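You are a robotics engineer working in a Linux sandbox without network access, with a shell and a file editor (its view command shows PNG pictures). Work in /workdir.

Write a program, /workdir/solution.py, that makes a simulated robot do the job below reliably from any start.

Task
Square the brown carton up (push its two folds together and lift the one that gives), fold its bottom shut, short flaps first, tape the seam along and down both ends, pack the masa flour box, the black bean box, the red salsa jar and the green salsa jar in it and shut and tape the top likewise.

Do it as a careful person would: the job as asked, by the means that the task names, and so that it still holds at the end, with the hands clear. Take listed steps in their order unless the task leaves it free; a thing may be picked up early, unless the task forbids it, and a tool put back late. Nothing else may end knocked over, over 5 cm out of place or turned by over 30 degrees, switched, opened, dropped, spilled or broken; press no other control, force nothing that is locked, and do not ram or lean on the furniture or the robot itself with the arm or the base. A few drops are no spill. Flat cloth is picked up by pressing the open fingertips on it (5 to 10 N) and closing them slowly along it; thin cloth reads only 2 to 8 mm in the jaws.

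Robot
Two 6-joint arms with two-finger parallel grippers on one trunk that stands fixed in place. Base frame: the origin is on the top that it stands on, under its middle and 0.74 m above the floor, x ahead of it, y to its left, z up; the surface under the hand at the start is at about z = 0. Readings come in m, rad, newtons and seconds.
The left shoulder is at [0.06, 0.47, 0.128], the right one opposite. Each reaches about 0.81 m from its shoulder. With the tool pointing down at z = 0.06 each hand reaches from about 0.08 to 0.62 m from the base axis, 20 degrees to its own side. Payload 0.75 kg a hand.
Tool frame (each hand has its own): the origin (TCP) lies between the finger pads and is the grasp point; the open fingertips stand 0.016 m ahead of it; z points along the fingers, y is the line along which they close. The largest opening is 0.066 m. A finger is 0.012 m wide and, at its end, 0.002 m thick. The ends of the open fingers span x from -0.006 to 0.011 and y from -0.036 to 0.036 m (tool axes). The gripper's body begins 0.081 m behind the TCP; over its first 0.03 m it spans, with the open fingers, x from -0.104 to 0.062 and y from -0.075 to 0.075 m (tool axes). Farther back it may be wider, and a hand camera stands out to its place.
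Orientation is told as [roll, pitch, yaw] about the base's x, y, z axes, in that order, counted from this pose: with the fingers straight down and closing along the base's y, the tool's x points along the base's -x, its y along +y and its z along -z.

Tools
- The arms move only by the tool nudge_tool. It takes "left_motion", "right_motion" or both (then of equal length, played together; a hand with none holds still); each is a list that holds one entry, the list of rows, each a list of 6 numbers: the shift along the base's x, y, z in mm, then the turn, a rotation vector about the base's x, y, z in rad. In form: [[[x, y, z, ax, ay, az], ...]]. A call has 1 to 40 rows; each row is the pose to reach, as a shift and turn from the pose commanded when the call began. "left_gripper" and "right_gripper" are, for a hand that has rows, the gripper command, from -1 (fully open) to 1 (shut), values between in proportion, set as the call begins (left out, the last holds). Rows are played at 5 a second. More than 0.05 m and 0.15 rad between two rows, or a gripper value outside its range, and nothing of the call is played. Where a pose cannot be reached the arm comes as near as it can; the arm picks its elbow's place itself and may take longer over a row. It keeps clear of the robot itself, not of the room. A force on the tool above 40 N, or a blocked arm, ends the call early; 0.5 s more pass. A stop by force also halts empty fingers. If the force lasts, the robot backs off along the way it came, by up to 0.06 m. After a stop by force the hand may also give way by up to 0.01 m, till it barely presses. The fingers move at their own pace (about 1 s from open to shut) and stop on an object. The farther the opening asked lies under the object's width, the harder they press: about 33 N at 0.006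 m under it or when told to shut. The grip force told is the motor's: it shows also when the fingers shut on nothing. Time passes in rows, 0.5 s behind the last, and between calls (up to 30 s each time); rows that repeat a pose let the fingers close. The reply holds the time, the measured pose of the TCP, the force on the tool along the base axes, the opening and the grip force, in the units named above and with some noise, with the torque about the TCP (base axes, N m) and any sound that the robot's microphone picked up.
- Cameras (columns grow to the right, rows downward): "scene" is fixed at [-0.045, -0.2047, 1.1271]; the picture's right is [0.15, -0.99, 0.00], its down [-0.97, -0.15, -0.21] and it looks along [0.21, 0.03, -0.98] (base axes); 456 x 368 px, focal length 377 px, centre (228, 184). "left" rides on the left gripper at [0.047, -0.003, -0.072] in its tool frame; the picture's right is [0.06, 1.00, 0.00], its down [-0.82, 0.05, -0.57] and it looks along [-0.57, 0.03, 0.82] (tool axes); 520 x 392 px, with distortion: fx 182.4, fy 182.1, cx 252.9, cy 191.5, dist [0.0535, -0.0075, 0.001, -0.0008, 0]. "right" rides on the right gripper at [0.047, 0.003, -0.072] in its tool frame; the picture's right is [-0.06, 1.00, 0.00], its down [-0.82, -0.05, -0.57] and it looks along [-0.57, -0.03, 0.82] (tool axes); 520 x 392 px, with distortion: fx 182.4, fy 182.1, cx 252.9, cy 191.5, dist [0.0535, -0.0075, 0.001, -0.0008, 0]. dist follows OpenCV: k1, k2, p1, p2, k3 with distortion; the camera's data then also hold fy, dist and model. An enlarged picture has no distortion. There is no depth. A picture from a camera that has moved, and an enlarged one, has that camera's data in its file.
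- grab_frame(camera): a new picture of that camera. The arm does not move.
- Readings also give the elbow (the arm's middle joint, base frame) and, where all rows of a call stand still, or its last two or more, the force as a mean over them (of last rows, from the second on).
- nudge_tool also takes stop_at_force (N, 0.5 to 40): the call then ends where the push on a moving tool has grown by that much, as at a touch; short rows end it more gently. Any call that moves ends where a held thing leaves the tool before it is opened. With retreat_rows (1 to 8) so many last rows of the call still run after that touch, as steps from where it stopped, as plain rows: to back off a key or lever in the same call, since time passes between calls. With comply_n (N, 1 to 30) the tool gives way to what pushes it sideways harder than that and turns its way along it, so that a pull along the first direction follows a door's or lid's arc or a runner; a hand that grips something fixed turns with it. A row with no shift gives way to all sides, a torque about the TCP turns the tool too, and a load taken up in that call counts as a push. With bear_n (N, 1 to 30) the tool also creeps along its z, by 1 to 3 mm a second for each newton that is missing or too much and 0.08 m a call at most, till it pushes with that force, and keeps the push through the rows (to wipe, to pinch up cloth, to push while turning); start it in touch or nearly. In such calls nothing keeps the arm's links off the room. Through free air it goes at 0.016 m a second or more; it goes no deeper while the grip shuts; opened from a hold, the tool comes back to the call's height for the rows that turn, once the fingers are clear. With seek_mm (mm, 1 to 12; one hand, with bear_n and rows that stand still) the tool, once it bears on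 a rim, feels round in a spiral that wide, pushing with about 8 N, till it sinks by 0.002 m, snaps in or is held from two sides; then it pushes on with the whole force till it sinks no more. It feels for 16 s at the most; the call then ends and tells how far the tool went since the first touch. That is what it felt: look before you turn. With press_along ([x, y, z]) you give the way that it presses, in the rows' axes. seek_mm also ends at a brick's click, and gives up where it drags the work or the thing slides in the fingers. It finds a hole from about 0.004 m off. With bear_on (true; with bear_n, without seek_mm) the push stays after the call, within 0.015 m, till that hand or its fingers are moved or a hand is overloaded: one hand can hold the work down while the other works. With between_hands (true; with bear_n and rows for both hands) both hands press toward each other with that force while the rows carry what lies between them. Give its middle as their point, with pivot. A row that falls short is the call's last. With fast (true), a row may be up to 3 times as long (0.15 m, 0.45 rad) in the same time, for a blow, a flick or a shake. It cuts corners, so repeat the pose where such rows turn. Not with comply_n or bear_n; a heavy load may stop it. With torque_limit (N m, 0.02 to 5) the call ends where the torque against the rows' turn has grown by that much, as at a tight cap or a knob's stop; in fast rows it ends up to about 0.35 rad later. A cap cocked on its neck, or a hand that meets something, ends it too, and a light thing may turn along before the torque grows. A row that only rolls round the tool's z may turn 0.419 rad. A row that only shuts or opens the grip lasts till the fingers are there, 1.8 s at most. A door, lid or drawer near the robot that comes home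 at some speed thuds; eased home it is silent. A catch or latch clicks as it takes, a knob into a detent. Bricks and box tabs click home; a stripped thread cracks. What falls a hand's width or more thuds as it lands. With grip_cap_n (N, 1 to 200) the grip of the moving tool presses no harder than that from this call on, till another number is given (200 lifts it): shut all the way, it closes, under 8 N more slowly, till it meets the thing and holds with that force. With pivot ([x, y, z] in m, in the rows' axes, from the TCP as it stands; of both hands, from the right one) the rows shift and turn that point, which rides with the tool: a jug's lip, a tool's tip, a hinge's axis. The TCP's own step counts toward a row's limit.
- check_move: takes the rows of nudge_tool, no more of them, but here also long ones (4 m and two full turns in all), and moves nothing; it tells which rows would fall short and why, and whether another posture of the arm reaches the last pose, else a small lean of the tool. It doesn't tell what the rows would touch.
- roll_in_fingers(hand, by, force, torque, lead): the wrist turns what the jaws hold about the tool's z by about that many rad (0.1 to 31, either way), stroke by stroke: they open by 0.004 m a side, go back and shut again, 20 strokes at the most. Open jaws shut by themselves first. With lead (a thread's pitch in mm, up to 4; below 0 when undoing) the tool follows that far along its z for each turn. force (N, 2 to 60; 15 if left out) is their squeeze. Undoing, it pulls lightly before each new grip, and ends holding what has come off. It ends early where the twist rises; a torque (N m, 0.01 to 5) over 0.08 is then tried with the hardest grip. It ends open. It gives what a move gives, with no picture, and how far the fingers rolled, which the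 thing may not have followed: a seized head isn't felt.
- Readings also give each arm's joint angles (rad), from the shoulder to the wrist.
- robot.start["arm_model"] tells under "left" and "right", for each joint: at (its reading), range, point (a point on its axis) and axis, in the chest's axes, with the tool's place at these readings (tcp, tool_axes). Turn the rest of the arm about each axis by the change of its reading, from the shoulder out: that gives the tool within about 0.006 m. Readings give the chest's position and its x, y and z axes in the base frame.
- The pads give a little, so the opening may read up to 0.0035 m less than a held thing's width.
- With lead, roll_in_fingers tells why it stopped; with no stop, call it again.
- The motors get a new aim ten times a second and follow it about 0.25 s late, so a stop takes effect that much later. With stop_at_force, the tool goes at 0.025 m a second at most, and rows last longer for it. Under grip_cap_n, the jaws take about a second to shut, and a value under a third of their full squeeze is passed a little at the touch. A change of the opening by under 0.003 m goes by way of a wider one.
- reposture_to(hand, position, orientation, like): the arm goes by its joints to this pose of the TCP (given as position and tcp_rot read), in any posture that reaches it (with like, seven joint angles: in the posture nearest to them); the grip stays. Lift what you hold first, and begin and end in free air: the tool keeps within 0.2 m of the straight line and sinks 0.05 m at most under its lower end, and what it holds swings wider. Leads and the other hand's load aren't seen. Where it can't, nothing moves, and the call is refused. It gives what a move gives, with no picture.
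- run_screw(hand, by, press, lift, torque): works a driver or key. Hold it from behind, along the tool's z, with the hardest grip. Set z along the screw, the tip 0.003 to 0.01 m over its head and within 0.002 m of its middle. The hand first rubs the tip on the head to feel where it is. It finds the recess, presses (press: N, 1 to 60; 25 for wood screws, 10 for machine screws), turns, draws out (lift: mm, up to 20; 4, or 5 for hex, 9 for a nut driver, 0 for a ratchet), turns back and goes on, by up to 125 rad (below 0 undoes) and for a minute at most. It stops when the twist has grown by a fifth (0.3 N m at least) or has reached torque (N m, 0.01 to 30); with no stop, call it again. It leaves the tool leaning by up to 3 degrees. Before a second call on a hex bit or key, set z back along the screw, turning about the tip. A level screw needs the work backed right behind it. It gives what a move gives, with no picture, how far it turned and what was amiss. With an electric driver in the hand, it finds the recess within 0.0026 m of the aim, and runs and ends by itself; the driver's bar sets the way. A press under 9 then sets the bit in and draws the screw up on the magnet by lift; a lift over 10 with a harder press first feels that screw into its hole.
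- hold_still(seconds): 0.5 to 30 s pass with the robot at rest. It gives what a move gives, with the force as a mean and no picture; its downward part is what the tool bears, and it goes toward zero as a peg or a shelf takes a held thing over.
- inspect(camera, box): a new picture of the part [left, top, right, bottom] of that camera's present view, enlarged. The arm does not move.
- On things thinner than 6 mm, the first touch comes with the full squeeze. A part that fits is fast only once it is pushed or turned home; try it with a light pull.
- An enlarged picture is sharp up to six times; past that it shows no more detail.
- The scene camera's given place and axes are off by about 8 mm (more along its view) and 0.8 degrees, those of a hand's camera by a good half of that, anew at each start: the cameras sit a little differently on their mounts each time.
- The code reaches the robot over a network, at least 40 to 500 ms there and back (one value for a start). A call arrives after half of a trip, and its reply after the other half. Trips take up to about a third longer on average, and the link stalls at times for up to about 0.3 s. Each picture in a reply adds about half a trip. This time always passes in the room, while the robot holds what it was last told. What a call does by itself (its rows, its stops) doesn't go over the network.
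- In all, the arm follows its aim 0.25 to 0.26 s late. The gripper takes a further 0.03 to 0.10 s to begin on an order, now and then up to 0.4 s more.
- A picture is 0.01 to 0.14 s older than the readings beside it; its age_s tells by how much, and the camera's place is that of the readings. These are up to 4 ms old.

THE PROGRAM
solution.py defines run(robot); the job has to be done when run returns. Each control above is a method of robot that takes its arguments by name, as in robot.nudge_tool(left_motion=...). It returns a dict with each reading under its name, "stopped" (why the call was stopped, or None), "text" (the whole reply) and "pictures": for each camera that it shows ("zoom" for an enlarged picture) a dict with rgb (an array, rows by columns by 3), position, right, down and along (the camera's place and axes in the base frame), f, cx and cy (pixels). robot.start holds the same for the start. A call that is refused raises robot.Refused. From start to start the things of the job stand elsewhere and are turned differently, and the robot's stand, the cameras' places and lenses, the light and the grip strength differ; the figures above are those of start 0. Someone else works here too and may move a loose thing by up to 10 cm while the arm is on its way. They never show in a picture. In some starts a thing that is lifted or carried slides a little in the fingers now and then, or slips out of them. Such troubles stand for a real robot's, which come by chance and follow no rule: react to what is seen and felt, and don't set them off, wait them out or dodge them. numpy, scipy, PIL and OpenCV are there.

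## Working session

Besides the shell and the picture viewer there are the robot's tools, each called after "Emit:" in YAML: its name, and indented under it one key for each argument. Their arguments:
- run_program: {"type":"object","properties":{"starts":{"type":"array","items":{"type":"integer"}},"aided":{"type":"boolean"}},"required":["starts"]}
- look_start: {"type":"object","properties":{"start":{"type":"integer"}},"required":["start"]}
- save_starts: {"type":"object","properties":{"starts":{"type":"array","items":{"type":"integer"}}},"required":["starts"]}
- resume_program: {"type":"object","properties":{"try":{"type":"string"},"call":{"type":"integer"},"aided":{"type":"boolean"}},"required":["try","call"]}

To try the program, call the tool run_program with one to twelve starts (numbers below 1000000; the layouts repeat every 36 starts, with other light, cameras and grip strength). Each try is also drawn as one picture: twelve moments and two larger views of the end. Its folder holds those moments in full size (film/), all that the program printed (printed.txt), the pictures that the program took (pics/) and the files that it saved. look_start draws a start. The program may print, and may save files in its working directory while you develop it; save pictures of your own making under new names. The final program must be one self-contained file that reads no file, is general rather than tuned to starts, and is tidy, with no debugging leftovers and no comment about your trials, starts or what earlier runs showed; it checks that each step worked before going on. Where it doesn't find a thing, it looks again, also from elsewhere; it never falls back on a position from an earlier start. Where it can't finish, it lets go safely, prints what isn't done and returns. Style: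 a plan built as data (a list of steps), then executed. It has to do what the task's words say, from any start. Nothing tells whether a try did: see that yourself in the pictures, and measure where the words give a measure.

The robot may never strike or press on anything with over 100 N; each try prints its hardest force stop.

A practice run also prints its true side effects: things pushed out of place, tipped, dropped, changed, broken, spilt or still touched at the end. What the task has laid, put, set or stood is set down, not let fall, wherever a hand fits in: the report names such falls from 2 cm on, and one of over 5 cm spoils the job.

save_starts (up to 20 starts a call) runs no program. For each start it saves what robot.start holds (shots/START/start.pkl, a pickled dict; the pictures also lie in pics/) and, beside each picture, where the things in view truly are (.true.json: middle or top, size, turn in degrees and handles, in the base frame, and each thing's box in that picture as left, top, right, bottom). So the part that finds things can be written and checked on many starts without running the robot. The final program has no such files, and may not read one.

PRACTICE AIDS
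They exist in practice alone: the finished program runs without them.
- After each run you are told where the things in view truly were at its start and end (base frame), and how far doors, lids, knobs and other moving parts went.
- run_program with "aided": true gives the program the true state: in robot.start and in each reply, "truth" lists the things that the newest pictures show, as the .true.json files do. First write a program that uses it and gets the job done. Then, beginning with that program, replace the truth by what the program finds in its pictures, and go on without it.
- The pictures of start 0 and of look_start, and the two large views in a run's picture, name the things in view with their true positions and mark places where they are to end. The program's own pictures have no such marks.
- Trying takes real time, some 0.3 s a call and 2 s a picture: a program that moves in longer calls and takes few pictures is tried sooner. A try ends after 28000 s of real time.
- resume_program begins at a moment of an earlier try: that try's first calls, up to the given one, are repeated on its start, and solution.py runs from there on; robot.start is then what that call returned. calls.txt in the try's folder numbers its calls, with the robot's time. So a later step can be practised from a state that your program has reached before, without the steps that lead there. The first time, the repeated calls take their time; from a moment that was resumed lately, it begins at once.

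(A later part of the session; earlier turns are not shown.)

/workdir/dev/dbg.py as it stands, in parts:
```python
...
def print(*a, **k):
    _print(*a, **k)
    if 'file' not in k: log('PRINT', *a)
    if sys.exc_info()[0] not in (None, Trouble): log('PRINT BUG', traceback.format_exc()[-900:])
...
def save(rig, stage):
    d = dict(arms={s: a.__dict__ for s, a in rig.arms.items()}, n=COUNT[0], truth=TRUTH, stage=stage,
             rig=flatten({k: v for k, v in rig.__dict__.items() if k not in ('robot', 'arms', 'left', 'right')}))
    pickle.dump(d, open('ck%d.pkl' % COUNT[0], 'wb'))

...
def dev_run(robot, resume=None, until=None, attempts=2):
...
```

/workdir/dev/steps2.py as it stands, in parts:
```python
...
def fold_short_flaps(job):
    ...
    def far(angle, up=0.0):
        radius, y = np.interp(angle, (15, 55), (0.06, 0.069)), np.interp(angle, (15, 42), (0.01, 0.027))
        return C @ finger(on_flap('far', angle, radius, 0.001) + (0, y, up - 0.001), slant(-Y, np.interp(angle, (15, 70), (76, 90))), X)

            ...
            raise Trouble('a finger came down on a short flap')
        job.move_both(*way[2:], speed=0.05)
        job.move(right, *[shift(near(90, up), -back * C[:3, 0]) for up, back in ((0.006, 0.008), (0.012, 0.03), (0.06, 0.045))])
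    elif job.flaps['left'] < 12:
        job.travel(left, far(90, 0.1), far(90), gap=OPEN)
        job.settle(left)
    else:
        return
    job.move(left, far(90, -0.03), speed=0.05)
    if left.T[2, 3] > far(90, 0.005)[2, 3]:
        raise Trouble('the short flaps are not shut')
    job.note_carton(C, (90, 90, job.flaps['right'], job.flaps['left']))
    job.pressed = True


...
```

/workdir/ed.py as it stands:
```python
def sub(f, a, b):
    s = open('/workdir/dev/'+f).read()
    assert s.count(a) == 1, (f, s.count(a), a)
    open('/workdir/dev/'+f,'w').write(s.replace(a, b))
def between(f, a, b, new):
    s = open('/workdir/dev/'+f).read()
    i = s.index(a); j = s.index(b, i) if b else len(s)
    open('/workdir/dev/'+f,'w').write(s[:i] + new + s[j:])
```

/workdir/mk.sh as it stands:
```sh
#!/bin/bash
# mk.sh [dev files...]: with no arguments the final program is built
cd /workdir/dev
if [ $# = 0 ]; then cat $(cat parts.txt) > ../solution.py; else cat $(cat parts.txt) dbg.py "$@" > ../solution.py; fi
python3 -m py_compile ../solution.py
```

```bash
cd /workdir; cat mont.py | head -30; ls runs/089_start{40,53,15}/fail*; grep -h -B12 FAILSTATE runs/089_start53/log.txt | cut -c1-260 | head -40
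```

```text
#!/usr/bin/env python3
"""mont.py run pattern cols width [first:last:step] -> tmp/m.png"""
import sys, glob, cv2, numpy as np, os
run = sorted(glob.glob(f'/workdir/runs/{sys.argv[1]}*'))[-1] if sys.argv[1]!='last' else sorted(glob.glob('/workdir/runs/*'))[-1]
fs=[]
for pat in sys.argv[2].split(','):
    fs += glob.glob(f'{run}/pics/*{pat}*.png') if not pat.startswith('/') else glob.glob(f'{run}{pat}')
fs=sorted(set(fs), key=lambda f:(int(''.join(c for c in os.path.basename(f).split('_')[0] if c.isdigit()) or 0),f))
cols, w = int(sys.argv[3]), int(sys.argv[4])
if len(sys.argv) > 5:
    a=sys.argv[5]
    if ':' in a: fs = fs[slice(*[int(x) if x else None for x in a.split(':')])]
    elif '-' in a:
        lo,hi=map(int,a.split('-')); fs=[f for f in fs if lo<=int(os.path.basename(f).split('_')[0])<=hi]
    else: fs=[f for f in fs if int(os.path.basename(f).split('_')[0]) in map(int,a.split(','))]
h = int(w * 0.78)
ims = []
for f in fs:
    im = cv2.resize(cv2.imread(f), (w, h), interpolation=cv2.INTER_AREA)
    cv2.putText(im, os.path.basename(f)[:-4], (3, 14), 0, 0.5, (0, 0, 255), 1)
    ims.append(im)
while len(ims) % cols: ims.append(np.zeros((h, w, 3), np.uint8))
cv2.imwrite('/workdir/tmp/m.png', np.vstack([np.hstack(ims[i:i + cols]) for i in range(0, len(ims), cols)]))
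print(run, len(fs))
runs/089_start15/fail262_left.png
runs/089_start15/fail262_right.png
runs/089_start15/fail262_scene.png
runs/089_start40/fail240_left.png
runs/089_start40/fail240_right.png
runs/089_start40/fail240_scene.png
runs/089_start40/fail577_left.png
runs/089_start40/fail577_right.png
runs/089_start40/fail577_scene.png
runs/089_start53/fail249_left.png
runs/089_start53/fail249_right.png
runs/089_start53/fail249_scene.png
[237 434s]     carton_views/watch/travel R [0.174, -0.148, 0.319] err [-0.8, -0.1, -0.3] F [-1.8, 0.8, 3.3] gap 65.5
[238 440s]     carton_views/watch/travel L [0.171, 0.175, 0.319] err [-0.3, 0.3, 0.2] F [3.6, -4.6, 4.1] gap 66.1
[241 440s] SEE see_carton None [0.98] cpu 1.6 [232.3, 12.3] 23.8 flaps [52, 51, 2, 0] TRUE [228.5, 12.0, 127.0, 20.2] backW=88 leftB=49 leftW=92 rightB=49 rightW=92
[242 445s]     fold_short_flaps/travel_both/travel R [0.122, -0.073, 0.291] err [-0.0, -0.4, 0.6] F [-1.6, -8.7, -5.0] gap 65.5
[243 447s]     fold_short_flaps/travel_both/travel L [0.279, 0.045, 0.286] err [-0.6, 0.1, -1.2] F [-5.8, 9.4, -6.8] gap 66.1
[244 449s]     dev_run/fold_short_flaps/move_both L [0.279, 0.044, 0.249] err [-0.3, -0.5, 1.3] F [4.0, -11.7, 5.3] gap 66.1 R [0.125, -0.072, 0.238] err [-0.4, -0.1, 0.8] F [0.5, 10.1, 2.7] gap 65.5
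[245 454s]     dev_run/fold_short_flaps/move_both L [0.226, 0.035, 0.18] err [0.9, -0.1, 3.7] F [4.3, -10.3, 7.2] gap 66.1 R [0.15, -0.061, 0.182] err [-0.7, 0.5, 4.1] F [-0.7, -0.2, 6.6] gap 65.4
[246 456s]     dev_run/fold_short_flaps/move R [0.11, -0.079, 0.251] err [-0.1, 0.6, 1.1] F [1.6, -0.1, -4.4] gap 65.4
[247 457s]     dev_run/fold_short_flaps/move L [0.226, 0.033, 0.18] err [1.3, -1.5, 19.6] F [2.3, -4.7, 23.5] gap 65.8
[248 463s]     dev_run/fold_long_flaps/travel R [0.298, -0.113, 0.238] err [-0.1, 0.1, -0.6] F [-1.3, -0.2, 2.5] gap 65.4
[249 467s]     dev_run/fold_long_flaps/move R [0.274, -0.024, 0.205] err [18.0, -2.0, 33.0] F [5.0, -7.8, 22.7] gap 65.4
[249 467s] PRINT Could not shut the bottom: the right flap is not shut.
[252 467s] FAILSTATE left [224.4, 35.6, 177.6] F [-1.3, 5.8, 22.2] right [274.1, -24.4, 204.8] F [5.0, -7.8, 22.7] [226.0, 23.5, 126.0, 20.6] backB=63 backT=-3 backW=88 frontB=6 frontT=9 leftB=99 leftW=92 rightB=99 rightW=92
```

```bash
cd /workdir; python3 -c "
from PIL import Image
import glob
fs=sorted(glob.glob('runs/089_start53/fail*.png'))+sorted(glob.glob('runs/089_start40/fail240*.png'))+sorted(glob.glob('runs/089_start15/fail*.png'))
print(fs)
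W=620;H=480
m=Image.new('RGB',(3*W,3*H))
for i,f in enumerate(fs[:9]):
    m.paste(Image.open(f).convert('RGB').resize((W,H)),((i%3)*W,(i//3)*H))
m.save('tmp/m.png')
"
```

```text
['runs/089_start53/fail249_left.png', 'runs/089_start53/fail249_right.png', 'runs/089_start53/fail249_scene.png', 'runs/089_start40/fail240_left.png', 'runs/089_start40/fail240_right.png', 'runs/089_start40/fail240_scene.png', 'runs/089_start15/fail262_left.png', 'runs/089_start15/fail262_right.png', 'runs/089_start15/fail262_scene.png']
```

View /workdir/tmp/m.png

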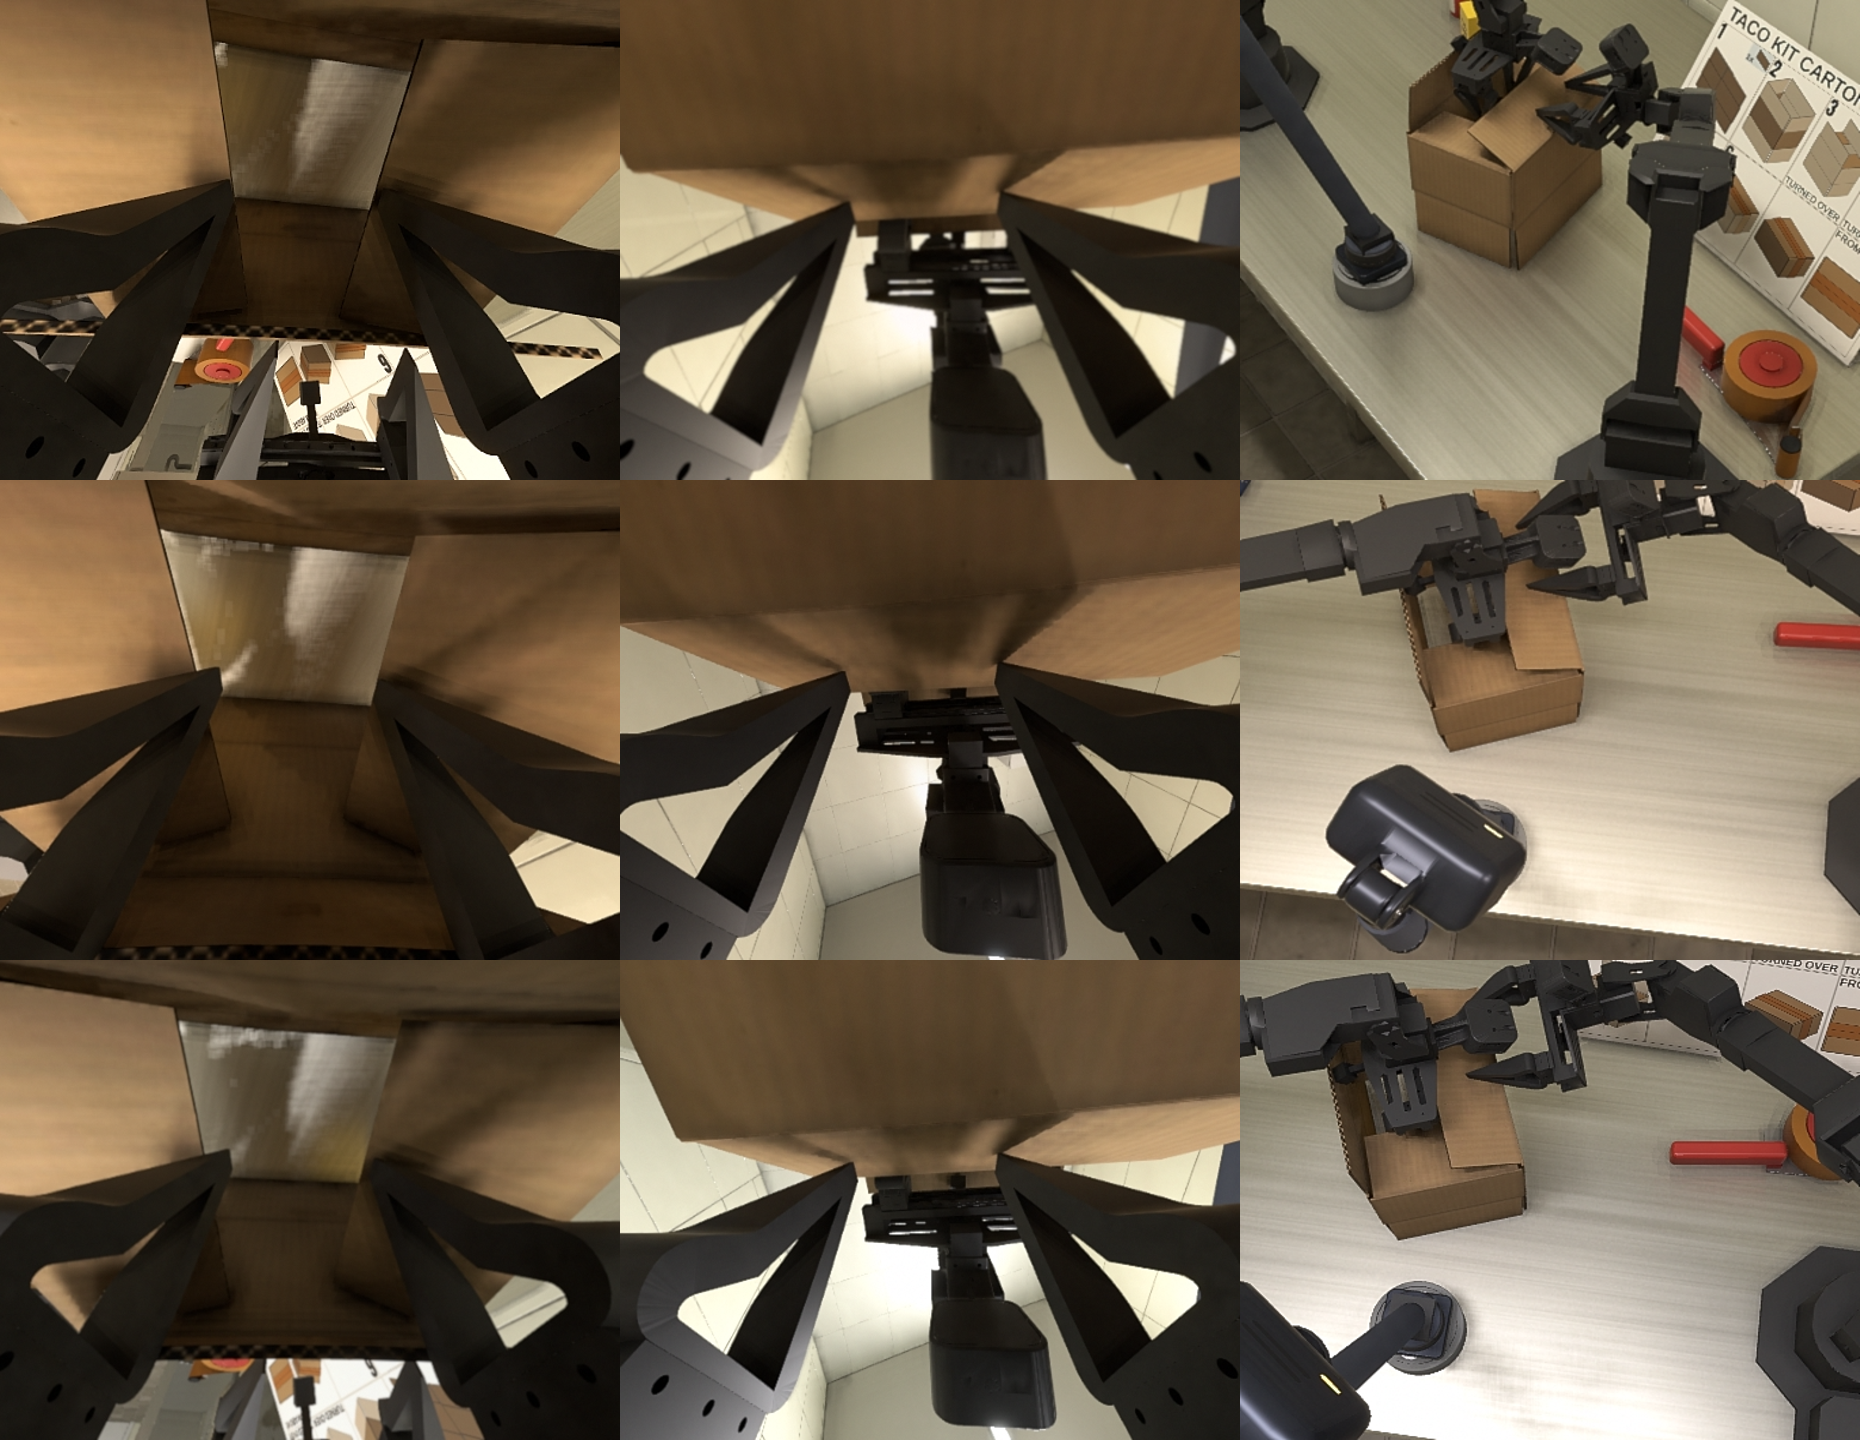

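```bash
cd /workdir; cat dev/space.py; for s in 40 15; do grep -h -B7 FAILSTATE runs/089_start$s/log.txt | grep -E "SEE|FAILSTATE|fold_long|STOP" | cut -c1-300; done; grep -n "def finger" -A8 dev/steps.py; grep -n "def tips" -A6 dev/*.py | head -10
```

```text
# ---- Keeping clear ----

# Balls that cover the hand (tool axes: x, y, z, radius), and boxes round the fixtures (middle; half sizes and rounding).
HULL = np.array([(3, 34, 11, 8), (3, -34, 11, 8), (3, 0, 11, 8), (0, 39, -12, 17), (0, -39, -12, 17), (-2, 40, -45, 28),
                 (-2, -40, -45, 28), (0, 56, -85, 27), (0, -56, -85, 27), (0, 0, -85, 27), (45, 0, -81, 22),
                 (-88, 0, -117, 32), (-50, 0, -115, 22), (-9, 0, -125, 35), (0, 0, -165, 36), (0, 0, -200, 42)]) / 1000
FIXTURES = {'table': (pose((0, 0, -0.5)), vec(2, 2, 0.5, 0)), 'wall': (pose((1.18, 0, 0)), vec(0.5, 2, 2, 0)),
            'pole': (pose((0, 0, 0.6)), vec(0, 0, 0.6, 0.018)), 'pole foot': (pose((0, 0, 0)), vec(0, 0, 0.02, 0.047)),
            'left base': (pose((0.03, 0.47, 0)), vec(0.03, 0, 0.05, 0.08)),
            'right base': (pose((0.03, -0.47, 0)), vec(0.03, 0, 0.05, 0.08))}


def balls(side, q, load=None):
    """Balls that cover the forearm, the hand and what it holds."""
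    T, points, _ = chain(side, q)
    hull = HULL if load is None else np.vstack([HULL, load])
    forearm = np.linspace(points[2], points[3], 6)[:-1]
    return np.vstack([at(T, hull[:, :3]), forearm]), np.r_[hull[:, 3], [0.042] * 5]


class Space:
    """The room round one arm: boxes, and the other arm as it stands."""

    def __init__(self, side, boxes, other, load=None):
        self.side, self.other, self.load, self.names = side, other, load, list(boxes)
        self.frames = np.array([inv(T) for T, _ in boxes.values()])
        self.sizes = np.array([size for _, size in boxes.values()])

    def gaps(self, q):
        """The arm's distance from each box and, last, from the other arm."""
        p, r = balls(self.side, q, self.load)
        d = abs(p @ self.frames[:, :3, :3].transpose(0, 2, 1) + self.frames[:, None, :3, 3]) - self.sizes[:, None, :3]
        boxes = np.linalg.norm(d.clip(0), axis=2) + d.max(2).clip(None, 0) - r
        arms = np.linalg.norm(p[:, None] - self.other[0], axis=2) - r[:, None] - self.other[1]
        return np.r_[boxes.min(1) - self.sizes[:, 3], arms.min()]

    def route(self, start, goal, room=0.02):
        """Corners of a free way through joint space; near its ends it may be as tight as they are."""
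        ends = [(q, self.gaps(q) - 0.002) for q in (start, goal)]

        def free(a, b):
            n = int(np.abs(b - a).max() / 0.04) + 2
            for t in (np.arange(n) * 0.618 + 0.5) % 1:
                q = a + (b - a) * t
                need = np.min([g + 0.03 * np.abs(q - e).max() for e, g in ends], 0).clip(None, room)
                if (self.gaps(q) < need).any():
                    return False
            return True

        if free(start, goal):
            return [goal]
        chance = np.random.default_rng(0)
        trees, best = [[[start]], [[goal]]], None
        for i in range(600):
            spread = 0.15 + i / 600
            q = start + (goal - start) * chance.uniform(size=6) + chance.normal(size=6) * spread - vec(0, 0.2, 0.1, 0, 0, 0)
            if margin(q) < 0.1 or abs(q[4]) < 0.3:
                continue
            ways = []
            for tree in trees:
                near = sorted(tree, key=lambda way: length(way + [q]) + length([way[-1], q]))[:2]
                way = next((way + [q] for way in near if free(way[-1], q)), None)
                if way:
                    tree.append(way)
                    ways.append(way)
            if len(ways) == 2:
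                best = min(filter(None, (best, ways[0] + ways[1][-2::-1])), key=length)
            if best and i > 40:
                return best[1:]
        raise Trouble('the %s arm finds no free way' % self.side)


def length(way):
    return np.linalg.norm(np.diff(way, axis=0) * vec(1.5, 1.5, 1.5, 1, 1, 0.6), axis=1).sum()
[239 468s]     dev_run/fold_long_flaps/travel R [0.289, -0.12, 0.239] err [0.4, -0.1, 1.3] F [6.2, 4.5, 0.4] gap 65.8
[240 472s]     dev_run/fold_long_flaps/move R [0.27, -0.026, 0.21] err [17.9, -0.5, 38.6] F [3.1, -7.2, 24.7] gap 65.8
[243 472s] FAILSTATE left [225.5, 37.3, 159.4] F [-2.2, 9.8, -0.9] right [270.0, -25.7, 210.3] F [3.1, -7.2, 24.7] [236.5, 19.0, 126.0, 19.7] backB=61 backW=88 frontB=-2 frontT=4 leftB=114 leftW=92 rightB=107 rightW=92
[576 1193s]     dev_run/fold_long_flaps/travel R [0.288, -0.14, 0.129] err [0.2, -0.3, -0.6] F [2.7, -0.1, 3.9] gap 65.9
[577 1199s]     dev_run/fold_long_flaps/move R [0.247, -0.017, 0.155] err [3.8, 3.7, 55.5] F [0.1, -1.5, 0.7] gap 65.9 !! ['stopped in row 28 (right hand): the force on the tool passed its limit at 41 N (the readings are from after the stop); the commanded pose is now the measured one']
[580 1199s] FAILSTATE left [221.8, 40.1, 97.8] F [-0.4, -1.0, 3.8] right [247.2, -16.8, 154.7] F [0.1, -1.5, 0.7] [229.0, 25.5, 52.0, 24.2] backB=90 backT=-39 backW=90 frontB=90 frontT=46 leftB=90 leftT=104 leftW=90 rightB=90 rightT=98
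[261 459s]     dev_run/fold_long_flaps/travel R [0.294, -0.115, 0.241] err [0.4, -1.8, 1.9] F [5.2, 4.4, 0.3] gap 66.2
[262 463s]     dev_run/fold_long_flaps/move R [0.274, -0.025, 0.207] err [19.2, -2.3, 35.2] F [6.8, -4.5, 23.2] gap 66.2
[265 463s] FAILSTATE left [226.4, 38.0, 163.8] F [-1.6, 6.7, 4.7] right [273.7, -25.4, 206.9] F [6.8, -4.5, 23.2] [227.0, 19.0, 126.0, 22.0] backB=65 backW=91 frontB=-3 frontT=3 leftB=114 leftW=89 rightB=103 rightW=89
16:def finger(p, R, d, gap=OPEN):
17-    """The tool pose that has the tip of the finger on the side of d at p."""
18-    return tips(p - R[:, 1] * np.sign(R[:, 1] @ d) * (gap / 2 + 0.001), R)
19-
20-
21-def on_wall(p, R, d):
22-    """The tool pose whose fingertips touch a wall at p with their leading corners, coming along d."""
23-    return tips(p - d * 0.005 * abs(R[:, 0] @ d), R)
24-
dev/steps.py:11:def tips(p, R):
dev/steps.py-12-    """The tool pose that has p midway between the fingertips."""
dev/steps.py-13-    return pose(p - R @ vec(0.0035, 0, 0.017), R)
dev/steps.py-14-
dev/steps.py-15-
dev/steps.py-16-def finger(p, R, d, gap=OPEN):
dev/steps.py-17-    """The tool pose that has the tip of the finger on the side of d at p."""
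--
dev/xh.py:78:def tips(p, R):
dev/xh.py-79-    return pose(p - R @ vec(0.0035, 0, 0.017), R)
```

```bash
cd /workdir; cat dev/plan.py; cat dev/x2.py; sed -n 120,209p dev/dbg.py
```

```text
# ---- The plan ----

def lay_down(job, arm):
    """Puts what a hand still holds back where it was taken from."""
    name = arm.holds
    if name == 'gun' and arm.gap > 0.01:
        put_gun_back(job)
    elif name in GOODS and arm.gap > 0.01:
        job.travel(arm, shift(arm.took, 0.03 * Z), arm.took)
        job.move(arm, arm.took, speed=0.05)
        job.note_good(name, ground(job.places[name]))


def let_go(job, arm):
    """Frees a hand and takes it a little way clear, by the first way that works."""
    if arm.holds == 'gun':
        job.gun_dropped = True
        job.note_gun(job.places['gun'])
    with suppress(Trouble):
        job.anchor(arm, arm.q)
    if arm.holds or arm.squeeze > 3:
        release(job, arm, OPEN)
    away = heading(bearing(arm.T[:3, 3] - job.other(arm).T[:3, 3]))
    for by in (0.02 * Z - 0.04 * arm.T[:3, 2], 0.01 * Z + 0.03 * away, 0.04 * Z):
        with suppress(Trouble):
            return job.move(arm, shift(arm.aimed, by), speed=0.08)


def back_off(job):
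    """Lays down what the hands hold and takes them clear of the work."""
    for step, *args in [(step, arm) for step in (lay_down, let_go) for arm in (job.right, job.left)] + [(Job.rest,)]:
        try:
            step(job, *args)
        except Exception as trouble:
            print('While backing off: %s.' % trouble)
    job.pressed = False


def sealing(side):
    """The stages that shut and tape the side of the carton that is up; each end is taped while it faces the robot."""
    take_gun = [(locate_gun,), (raise_gun,)]
    return [
        Stage('shut the ' + side, [(bring_to_spot,), (fold_short_flaps,), (fold_long_flaps,), (hold_seam,)]),
        Stage('tape the %s seam and one end' % side, [(hold_seam,), *take_gun, (tape_seam,), (tape_near_end,)]),
        Stage('put the tape gun back', [(put_gun_back,), (swap_ends,)]),
        Stage('tape the other end of the ' + side, [(bring_to_spot,), (press_seam, 0.07), *take_gun, (overlap,), (tape_near_end,)]),
        Stage('put the tape gun back', [(put_gun_back,)]),
    ]


# A stage is a list of steps with their arguments. After trouble the hands back off and the stage begins again.
Stage = namedtuple('Stage', 'what steps')
PLAN = [
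    Stage('calibrate the arms and cameras', [(calibrate,)]),
    Stage('find the things', [(survey,)]),
    Stage('clear the table', [(clear_table,)]),
    Stage('square the carton up and stand it on its top', [(square_up,), (stand_up,)]),
    Stage('crease the short bottom flaps', [(Job.see_carton,), (crease_short_flaps,)]),
    *sealing('bottom'),
    Stage('turn the carton over', [(bring_to_spot,), (turn_over,)]),
    Stage('open the top', [(bring_to_spot,), (open_wide,)]),
    *[Stage('pack the ' + name, [(pack, name)]) for name in GOODS],
    *sealing('top'),
    Stage('take the hands clear', [(Job.rest,)]),
]
ATTEMPTS = 5


def perform(job, stage):
    """Runs one stage; False if it fails every time."""
    for _ in range(ATTEMPTS):
        try:
            for step, *args in stage.steps:
                step(job, *args)
            return True
        except Exception as trouble:
            print('Could not %s: %s.' % (stage.what, trouble))
        back_off(job)
    return False


def run(robot):
    job = Job(robot)
    for i, stage in enumerate(PLAN):
        if not perform(job, stage):
            print('Not done: %s.' % '; '.join(later.what for later in PLAN[i:]))
            return
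    print('The carton is packed and taped.')


def run(robot):
    global PAST_SQUARE, UP_TO_SQUARE
    job, _ = restore(robot, '087_start42', 130)
    full = PAST_SQUARE, UP_TO_SQUARE
    slide_to_middle(job)
    job.note_tube((*at(flat(job.blank), 0.075 * Y)[:2], job.blank[2], 0.03))
    save(job, 3)
    PAST_SQUARE, UP_TO_SQUARE = ((45, 0.153), (70, 0.146), (80, 0.145)), UP_TO_SQUARE[:4]
    _move = job.move
    def move(arm, *t, **k):
        if k.get('speed') == 0.08 and len(t) == 5 and len(UP_TO_SQUARE) == 4:
            return _move(arm, t[0], t[1], shift(t[1], vec(0, -0.07, -0.04)), **k)
        return _move(arm, *t, **k)
    job.move = move
    for h in (0.0105, 0.012, 0.009):
        push_folds(job, h); size_up(job)
        if job.tube[3] > AJAR: break
    del job.move
    PAST_SQUARE, UP_TO_SQUARE = full
    save(job, 3)
    TRACE.update({'push_folds'}); SPLIT[0] = 5
    square_up(job)
def carton_truth():
    g = lambda k: np.array(TRUTH[k]['centre'])
    u = g('left wall') - g('right wall')
    return vec(*((g('left wall') + g('right wall')) / 2), np.degrees(wrap(2 * bearing(u)) / 2))

_match = Sight.match
MATCH = []
def _m(self, pieces):
    v = _match(self, pieces); MATCH.append(round(float(v), 2)); return v
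Sight.match = _m

def spy(name, say):
    inner = getattr(Job, name)
    def wrapped(job, *a, **k):
        del MATCH[:]; t0 = time.process_time(); out = 'raised'
        try:
            out = inner(job, *a, **k)
            return out
        finally:
            try: text = say(job, *a)
            except Exception as e: text = '(%s)' % type(e).__name__
            log('SEE', name, out, MATCH, 'cpu %.1f' % (time.process_time() - t0), text)
    setattr(Job, name, wrapped)
def good_text(job, names):
    out = []
    for n in names:
        x = ground(job.places[n]); t = TRUTH.get(n)
        out.append('%s %s' % (n[:5], np.round(x, 3).tolist()) + (' err %s %.1f' % (mm(x[:2] - t['centre'][:2]), 0 if n in JARS else np.degrees(wrap(2 * (x[2] - rad(t['yaw']))) / 2)) if t else ''))
    return '; '.join(out)
def gun_text(job, *a):
    G = job.places['gun']; s = str(np.round(ground(G), 3).tolist())
    if 'red tape gun' in TRUTH:
        E = inv(gun_truth()) @ G; s += ' err at grip %s %.1f' % (mm(at(E, GUN_GRIP[:3, 3]) - GUN_GRIP[:3, 3]), np.degrees(bearing(E[:, 0])))
    return s
def carton_text(job, *a):
    x = ground(job.carton); s = '%s %.1f flaps %s' % (mm(x[:2]), np.degrees(x[2]), [round(v) for v in job.flaps.values()])
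    if 'left wall' in TRUTH: s += ' TRUE %s %s' % (np.round(carton_truth() * (1000, 1000, 1000, 1), 1).tolist(), angles())
    return s
def blank_text(job, *a):
    s = str(np.round(job.blank, 3).tolist())
    if 'back wall' in TRUTH:
        w = TRUTH['back wall']; ax = -np.array(w['axis']); s += ' TRUE %s' % np.round(vec(*(np.array(w['centre']) + 0.075 * np.cross(Z, ax))[:2], bearing(ax)), 3).tolist()
    return s
def grip_text(job, *a):
    H = job.gun_grip; s = 'grip %s alpha %.1f' % (mm(H[:3, 3]), np.degrees(np.arctan2(-H[2, 2], H[0, 2]))) + ' twist %.1f' % np.degrees(job.gun_seen[3])
    if fresh('red tape gun'):
        g = TRUTH['red tape gun']; T = inv(job.right.T @ inv(H))
        s += ' TRUE handle (-234, 37, 0)~%s centre (-141, 55, 0)~%s' % (mm(at(T, g['handles'][0])), mm(at(T, g['centre'])))
    return s
spy('find_goods', lambda job, *a: good_text(job, [n for n in GOODS if n in job.places]))
spy('see_good', lambda job, arm, n: good_text(job, [n]))
spy('see_packed', lambda job, n, foot: n + (' true off %s tilt %s' % (mm(TRUTH[n]['centre'] - foot - GOODS[n][1][2] / 2 * Z), TRUTH[n].get('tilt')) if n in TRUTH else ''))
spy('find_gun', gun_text); spy('see_gun', gun_text); spy('see_gun_grip', grip_text)
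spy('find_blank', blank_text); spy('still_there', blank_text)
spy('find_tube', lambda job, *a: '%s %s' % (np.round(job.tube, 3), angles()))
spy('see_carton', carton_text)
_dab = dab
def dab(job, p, normal, lean):
    n = COUNT[0]; r = _dab(job, p, normal, lean); log('DAB', 'top' if normal[2] else 'wall', r, COUNT[0] - n, mm(job.felt)); return r
for _, steps in PLAN:
    for i, st in enumerate(steps):
        if st[0].__name__ == 'see_carton': steps[i] = (Job.see_carton,)

_back_off = back_off
def back_off(job):
    try:
        n = COUNT[0]
        for name, kw in [('inspect', dict(camera='scene', box=[110, 110, 330, 290])), ('grab_frame', dict(camera='left')), ('grab_frame', dict(camera='right'))]:
            r = job.call(name, **kw)
            from PIL import Image
            Image.fromarray(list(r['pictures'].values())[0]['rgb']).save('fail%d_%s.png' % (n, kw['camera']))
        log('FAILSTATE', *['%s %s F %s' % (a.side, mm(a.T[:3, 3]), a.force.tolist()) for a in job.arms.values()], np.round(carton_truth() * (1000, 1000, 1000, 1), 1).tolist() if 'left wall' in TRUTH and 'right wall' in TRUTH else '', angles())
    except Exception as e:
        log('hook', repr(e))
    _back_off(job)

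_perform = perform
def dev_run(robot, resume=None, until=None, attempts=2):
    global ATTEMPTS
    ATTEMPTS = attempts
    for t in robot.start.get('truth') or []:
        TRUTH[t['name'].replace('brown carton ', '')] = t
    job, first = restore(robot, *resume) if resume else (Job(robot), 0)
    for i, stage in list(enumerate(PLAN))[first:until]:
        what = stage.what
        save(job, i); log('STAGE', i, what, 'cpu %.0f' % time.process_time(), 'squeeze', job.right.squeeze)
        if not _perform(job, stage):
            print('Not done:', what, COUNT[0]); return job
    save(job, i + 1); log('END'); _print('ok', COUNT[0], CLOCK[0])
    return job
```

```bash
cd /workdir; grep -H -E "fold_short_flaps/move L|right flap is not" runs/089_start*/log.txt | sed 's/runs.089_start//; s/.log.txt//; s/ *dev_run.fold_short_flaps.move//' | cut -c1-130; grep -H "STAGE 5 " runs/089_start{53,40,15}/log.txt | cut -c1-90;  grep -H "STAGE 16 " runs/089_start40/log.txt | cut -c1-90; for s in 42 6; do grep STAGE runs/089_start$s/log.txt | awk '{printf "%s%s ", $2, $4}'; echo; done
```

```text
12:[210 379s] L [0.227, 0.035, 0.18] err [3.3, 0.8, 20.0] F [4.0, -3.3, 23.0] gap 65.8
12:[519 991s] L [0.226, 0.041, 0.099] err [-0.4, -0.1, 12.6] F [-1.6, 3.4, 19.3] gap 65.5
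15:[260 452s] L [0.227, 0.035, 0.17] err [2.5, 0.5, 10.4] F [3.3, -1.3, 10.8] gap 65.6
15:[262 463s] PRINT Could not shut the bottom: the right flap is not shut.
15:[292 524s] L [0.224, 0.039, 0.166] err [0.7, -1.2, 6.1] F [1.6, -2.0, 8.4] gap 65.4
15:[579 1067s] L [0.234, 0.042, 0.102] err [3.3, 2.5, 15.0] F [-0.5, 1.8, 21.7] gap 65.8
16:[248 440s] L [0.225, 0.037, 0.174] err [0.9, -1.9, 13.6] F [1.1, -1.2, 17.2] gap 66.0
16:[599 1066s] L [0.23, 0.044, 0.099] err [2.6, -0.3, 12.9] F [-0.3, 1.4, 18.8] gap 65.9
17:[245 424s] L [0.224, 0.032, 0.18] err [1.4, -0.7, 19.7] F [3.0, -2.2, 19.9] gap 65.6
17:[571 1019s] L [0.222, 0.035, 0.098] err [1.5, -0.1, 11.3] F [0.9, -0.1, 17.1] gap 65.5
40:[238 461s] L [0.224, 0.032, 0.172] err [-0.4, -2.2, 11.5] F [0.9, -1.7, 11.8] gap 66.1
40:[240 472s] PRINT Could not shut the bottom: the right flap is not shut.
40:[270 539s] L [0.222, 0.037, 0.165] err [0.7, -1.7, 5.5] F [1.2, -1.5, 7.5] gap 65.5
40:[575 1185s] L [0.219, 0.035, 0.098] err [1.3, -5.0, 11.4] F [1.2, -3.0, 15.4] gap 65.5
40:[611 1275s] L [0.213, 0.052, 0.1] err [0.3, -1.1, 13.2] F [0.9, 3.6, 20.3] gap 65.9
42:[248 538s] L [0.225, 0.033, 0.18] err [0.4, -1.1, 19.6] F [0.8, -2.8, 22.3] gap 65.7
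42:[601 1310s] L [0.222, 0.039, 0.098] err [0.5, -1.1, 11.6] F [-0.2, 1.2, 17.8] gap 65.9
53:[247 457s] L [0.226, 0.033, 0.18] err [1.3, -1.5, 19.6] F [2.3, -4.7, 23.5] gap 65.8
53:[249 467s] PRINT Could not shut the bottom: the right flap is not shut.
53:[279 537s] L [0.224, 0.039, 0.175] err [1.0, -0.9, 15.3] F [0.6, -2.8, 17.1] gap 66.4
53:[565 1102s] L [0.228, 0.04, 0.098] err [1.8, -0.8, 11.5] F [0.6, 0.8, 18.3] gap 66.2
6:[287 584s] L [0.227, 0.034, 0.179] err [2.1, -1.9, 19.2] F [2.4, -3.4, 24.5] gap 65.8
6:[596 1288s] L [0.222, 0.042, 0.097] err [-0.5, -0.2, 10.8] F [0.9, 0.6, 18.4] gap 65.4
runs/089_start53/log.txt:[222 392s] STAGE 5 shut the bottom cpu 31 squeeze 0.1
runs/089_start40/log.txt:[212 393s] STAGE 5 shut the bottom cpu 30 squeeze 0.0
runs/089_start15/log.txt:[235 390s] STAGE 5 shut the bottom cpu 37 squeeze 0.0
runs/089_start40/log.txt:[562 1160s] STAGE 16 shut the top cpu 62 squeeze 0.0
0s]0 76s]1 109s]2 257s]3 442s]4 465s]5 594s]6 760s]7 778s]8 972s]9 989s]10 1033s]11 1141s]12 1182s]13 1216s]14 1248s]15 1282s]16 1409s]17 1530s]18 1548s]19 1715s]20 1733s]21 
0s]0 73s]1 107s]2 250s]3 490s]4 511s]5 636s]6 757s]7 774s]8 946s]9 963s]10 1005s]11 1075s]12 1115s]13 1146s]14 1178s]15 1207s]16 1348s]17 1468s]18 1485s]19 1645s]20 1662s]21 
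```

```bash
cd /workdir; cat > tmp/p.py <<'E'
import sys; sys.path.insert(0,'/workdir')
from ed import *
sub('steps2.py', "np.interp(angle, (15, 42), (0.01, 0.027))", "np.interp(angle, (15, 42, 70), (0.01, 0.027, 0.039))")
sub('steps2.py', "far(90, -0.03), speed", "far(90, -0.024), speed")
E
python3 tmp/p.py
cat > dev/x1.py <<'E'


def run(robot):
    t = robot.start['clock']
    which = min([(392.0, '089_start53', 222, 6), (390.0, '089_start15', 235, 6), (1160, '089_start40', 562, 17)], key=lambda w: abs(w[0] - t))
    dev_run(robot, resume=which[1:3], until=which[3], attempts=2)
E
./mk.sh x1.py; grep -E "^ *(222|235)\b" runs/089_start53/calls.txt runs/089_start15/calls.txt | cut -c1-100
```

```text
runs/089_start53/calls.txt:222 392.4 s nudge_tool
runs/089_start53/calls.txt:235 429.3 s nudge_tool
runs/089_start15/calls.txt:222 369.2 s reposture_to
runs/089_start15/calls.txt:235 390.0 s nudge_tool
```

Emit:
resume_program:
  try: "089_start53"
  call: 222
  aided: true

```text
start 53: the program ran to its end; ended at 505 s after 46 calls; force stops 0; side effects: kit carton back bottom is still touched; kit carton front bottom is still touched; picture: runs/090_start53/film.png
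truly, at the start (base frame, m): masa flour box middle [0.302, -0.113, 0.038], turned 38.0 degrees; brown carton inside top [0.002, -0.195, 0.079], turned -90.0 degrees; black bean box middle [0.257, 0.129, 0.033], turned 61.0 degrees; red salsa jar middle [0.136, -0.005, 0.036], turned 74.0 degrees; green salsa jar middle [0.171, 0.116, 0.036], turned -176.0 degrees; red tape gun middle [0.265, -0.393, 0.029], turned -86.0 degrees; carton leaflet middle [0.481, -0.25, 0.133], turned -90.0 degrees; brown carton back top flap middle [0.136, -0.345, 0.011], turned to 0.0 degrees (shut 90.0, open 0.0); brown carton back wall middle [0.047, -0.345, 0.011], turned to 178.0 degrees (shut 90.0, open 0.0); brown carton front top flap middle [0.136, -0.195, 0.002], turned to 0.0 degrees (shut 90.0, open 0.0); brown carton left top flap middle [0.132, -0.165, 0.008], turned to 0.0 degrees (shut 90.0, open 0.0)
truly, at the end (base frame, m): brown carton middle [0.197, 0.088, 0.126], turned -157.0 degrees; masa flour box middle [0.421, 0.351, 0.038], turned 162.0 degrees; black bean box middle [0.43, 0.546, 0.033], turned -168.0 degrees; red salsa jar middle [0.439, 0.448, 0.036], turned 156.0 degrees; green salsa jar middle [0.401, 0.641, 0.036], turned -96.0 degrees; brown carton right bottom flap middle [0.164, -0.01, 0.173], turned to 90.0 degrees (shut 90.0, open 0.0); brown carton back bottom flap middle [0.242, -0.018, 0.177], turned to 90.3 degrees (shut 90.0, open 0.0); brown carton front bottom flap middle [0.213, 0.053, 0.177], turned to 90.3 degrees (shut 90.0, open 0.0); brown carton right wall middle [0.129, -0.025, 0.126], turned to 89.6 degrees (shut 90.0, open 0.0); brown carton back wall middle [0.257, -0.053, 0.126], turned to 90.4 degrees (shut 90.0, open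 0.0); brown carton right top flap middle [0.129, -0.024, 0.041], turned to 0.1 degrees (shut 90.0, open 0.0); brown carton back top flap middle [0.257, -0.052, 0.038], turned to 1.4 degrees (shut 90.0, open 0.0); carton leaflet middle [0.481, -0.25, 0.133], turned -90.0 degrees; red tape gun middle [0.272, -0.392, 0.029], turned -92.0 degrees
truly, parts that move: brown carton back top flap turns from 90 (shut) to 0 (open) degrees: 0 at the start, -0.1 to 3.3 on the way, 1.4 at the end; brown carton back wall turns from 90 (shut) to 0 (open) degrees: 178 at the start, 45 to 178 on the way, 90.4 at the end; brown carton front top flap turns from 90 (shut) to 0 (open) degrees: 0 at the start, -0.5 to 1.7 on the way, 0.7 at the end; brown carton left top flap turns from 90 (shut) to 0 (open) degrees: 0 at the start, 0 to 0 on the way, 0 at the end; brown carton back bottom flap turns from 90 (shut) to 0 (open) degrees: 0 at the start, -0.3 to 90.9 on the way, 90.3 at the end; brown carton left wall turns from 90 (shut) to 0 (open) degrees: 2 at the start, 2 to 135 on the way, 89.6 at the end; brown carton front bottom flap turns from 90 (shut) to 0 (open) degrees: 0 at the start, -0.3 to 90.3 on the way, 90.3 at the end; brown carton left bottom flap turns from 90 (shut) to 0 (open) degrees: 0 at the start, 0 to 104.1 on the way, 90 at the end
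ok 268 504.2
```

Emit:
resume_program:
  try: "089_start15"
  call: 235
  aided: true

```text
start 15: the program ran to its end; ended at 499 s after 45 calls; force stops 0; side effects: kit carton back bottom is still touched; kit carton front bottom is still touched; picture: runs/091_start15/film.png
truly, at the start (base frame, m): masa flour box middle [0.293, -0.026, 0.038], turned 36.0 degrees; brown carton inside top [0.028, -0.247, 0.079], turned -108.0 degrees; black bean box middle [0.33, -0.18, 0.033], turned 165.0 degrees; red salsa jar middle [0.167, -0.005, 0.036], turned 108.0 degrees; green salsa jar middle [0.149, 0.11, 0.036], turned -12.0 degrees; red tape gun middle [0.284, -0.395, 0.029], turned -82.0 degrees; carton leaflet middle [0.485, -0.303, 0.133], turned -91.0 degrees; brown carton back top flap middle [0.11, -0.43, 0.011], turned to 0.0 degrees (shut 90.0, open 0.0); brown carton front top flap middle [0.155, -0.287, 0.002], turned to 0.0 degrees (shut 90.0, open 0.0); brown carton left top flap middle [0.161, -0.257, 0.008], turned to 0.0 degrees (shut 90.0, open 0.0); brown carton back wall middle [0.025, -0.403, 0.011], turned to 178.0 degrees (shut 90.0, open 0.0); brown carton left wall middle [0.08, -0.232, 0.008], turned to 2.0 degrees (shut 90.0, open 0.0)
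truly, at the end (base frame, m): brown carton middle [0.201, 0.086, 0.126], turned -158.0 degrees; masa flour box middle [0.44, 0.448, 0.038], turned 176.0 degrees; brown carton inside top [0.23, 0.015, 0.171], turned -158.0 degrees; black bean box middle [0.424, 0.351, 0.033], turned -19.0 degrees; red salsa jar middle [0.436, 0.546, 0.036], turned -169.0 degrees; green salsa jar middle [0.403, 0.64, 0.036], turned 85.0 degrees; brown carton right bottom flap middle [0.166, -0.012, 0.173], turned to 90.0 degrees (shut 90.0, open 0.0); brown carton back bottom flap middle [0.243, -0.022, 0.177], turned to 90.3 degrees (shut 90.0, open 0.0); brown carton front bottom flap middle [0.216, 0.05, 0.177], turned to 90.3 degrees (shut 90.0, open 0.0); brown carton right wall middle [0.13, -0.026, 0.126], turned to 89.3 degrees (shut 90.0, open 0.0); brown carton back wall middle [0.257, -0.057, 0.126], turned to 90.7 degrees (shut 90.0, open 0.0); brown carton left bottom flap middle [0.293, 0.04, 0.173], turned to 90.0 degrees (shut 90.0, open 0.0); brown carton right top flap middle [0.13, -0.025, 0.041], turned to 0.1 degrees (shut 90.0, open 0.0); brown carton back top flap middle [0.257, -0.057, 0.038], turned to 1.3 degrees (shut 90.0, open 0.0); red tape gun middle [0.284, -0.395, 0.029], turned -82.0 degrees; carton leaflet middle [0.485, -0.303, 0.133], turned -91.0 degrees
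truly, parts that move: brown carton back top flap turns from 90 (shut) to 0 (open) degrees: 0 at the start, 0 to 4.6 on the way, 1.3 at the end; brown carton front top flap turns from 90 (shut) to 0 (open) degrees: 0 at the start, -1.6 to 1.8 on the way, 0.9 at the end; brown carton left top flap turns from 90 (shut) to 0 (open) degrees: 0 at the start, 0 to 0 on the way, 0 at the end; brown carton back wall turns from 90 (shut) to 0 (open) degrees: 178 at the start, 45 to 178 on the way, 90.7 at the end; brown carton left wall turns from 90 (shut) to 0 (open) degrees: 2 at the start, 2 to 135 on the way, 89.3 at the end; brown carton back bottom flap turns from 90 (shut) to 0 (open) degrees: 0 at the start, 0 to 90.7 on the way, 90.3 at the end; brown carton front bottom flap turns from 90 (shut) to 0 (open) degrees: 0 at the start, 0 to 90.3 on the way, 90.3 at the end; brown carton left bottom flap turns from 90 (shut) to 0 (open) degrees: 0 at the start, 0 to 106 on the way, 90 at the end
ok 280 498.9
```

Emit:
resume_program:
  try: "089_start40"
  call: 562
  aided: true

```text
start 40: the program ran to its end; ended at 1243 s after 33 calls; force stops 0; side effects: kit carton back top is still touched; kit carton front top is still touched; picture: runs/092_start40/film.png
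truly, at the start (base frame, m): masa flour box middle [0.286, -0.074, 0.038], turned 124.0 degrees; brown carton inside top [0.052, -0.245, 0.079], turned -90.0 degrees; black bean box middle [0.337, -0.205, 0.033], turned -3.0 degrees; red salsa jar middle [0.184, 0.087, 0.036], turned 50.0 degrees; green salsa jar middle [0.148, -0.031, 0.036], turned -75.0 degrees; red tape gun middle [0.315, -0.443, 0.029], turned -86.0 degrees; brown carton back top flap middle [0.186, -0.395, 0.011], turned to 0.0 degrees (shut 90.0, open 0.0); carton leaflet middle [0.531, -0.3, 0.133], turned -90.0 degrees; brown carton back wall middle [0.097, -0.395, 0.011], turned to 178.0 degrees (shut 90.0, open 0.0); brown carton front top flap middle [0.186, -0.245, 0.002], turned to 0.0 degrees (shut 90.0, open 0.0); brown carton left top flap middle [0.182, -0.215, 0.008], turned to 0.0 degrees (shut 90.0, open 0.0); brown carton back bottom flap middle [0.008, -0.395, 0.011], turned to 0.0 degrees (shut 90.0, open 0.0)
truly, at the end (base frame, m): brown carton middle [0.259, -0.043, 0.052], turned -156.0 degrees; brown carton right top flap middle [0.165, -0.001, 0.099], turned to 90.0 degrees (shut 90.0, open 0.0); brown carton front top flap middle [0.244, -0.008, 0.103], turned to 90.3 degrees (shut 90.0, open 0.0); brown carton back top flap middle [0.211, 0.062, 0.103], turned to 90.2 degrees (shut 90.0, open 0.0); brown carton right wall middle [0.13, -0.017, 0.052], turned to 89.5 degrees (shut 90.0, open 0.0); brown carton back wall middle [0.196, 0.097, 0.052], turned to 90.5 degrees (shut 90.0, open 0.0); brown carton left top flap middle [0.29, 0.055, 0.099], turned to 90.0 degrees (shut 90.0, open 0.0); brown carton left wall middle [0.325, 0.07, 0.052], turned to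 89.5 degrees (shut 90.0, open 0.0); carton leaflet middle [0.531, -0.3, 0.133], turned -90.0 degrees
truly, parts that move: brown carton back top flap turns from 90 (shut) to 0 (open) degrees: 0 at the start, -80.9 to 90.3 on the way, 90.2 at the end; brown carton back wall turns from 90 (shut) to 0 (open) degrees: 178 at the start, 45 to 178 on the way, 90.5 at the end; brown carton front top flap turns from 90 (shut) to 0 (open) degrees: 0 at the start, -82.9 to 90.7 on the way, 90.3 at the end; brown carton left top flap turns from 90 (shut) to 0 (open) degrees: 0 at the start, -40.3 to 104.3 on the way, 90 at the end; brown carton back bottom flap turns from 90 (shut) to 0 (open) degrees: 0 at the start, -0.5 to 91.2 on the way, 90 at the end; brown carton left wall turns from 90 (shut) to 0 (open) degrees: 2 at the start, 2 to 135 on the way, 89.5 at the end; brown carton front bottom flap turns from 90 (shut) to 0 (open) degrees: 0 at the start, -6.3 to 90.3 on the way, 90 at the end; brown carton left bottom flap turns from 90 (shut) to 0 (open) degrees: 0 at the start, 0 to 114.2 on the way, 89.7 at the end
ok 595 1241.6
```

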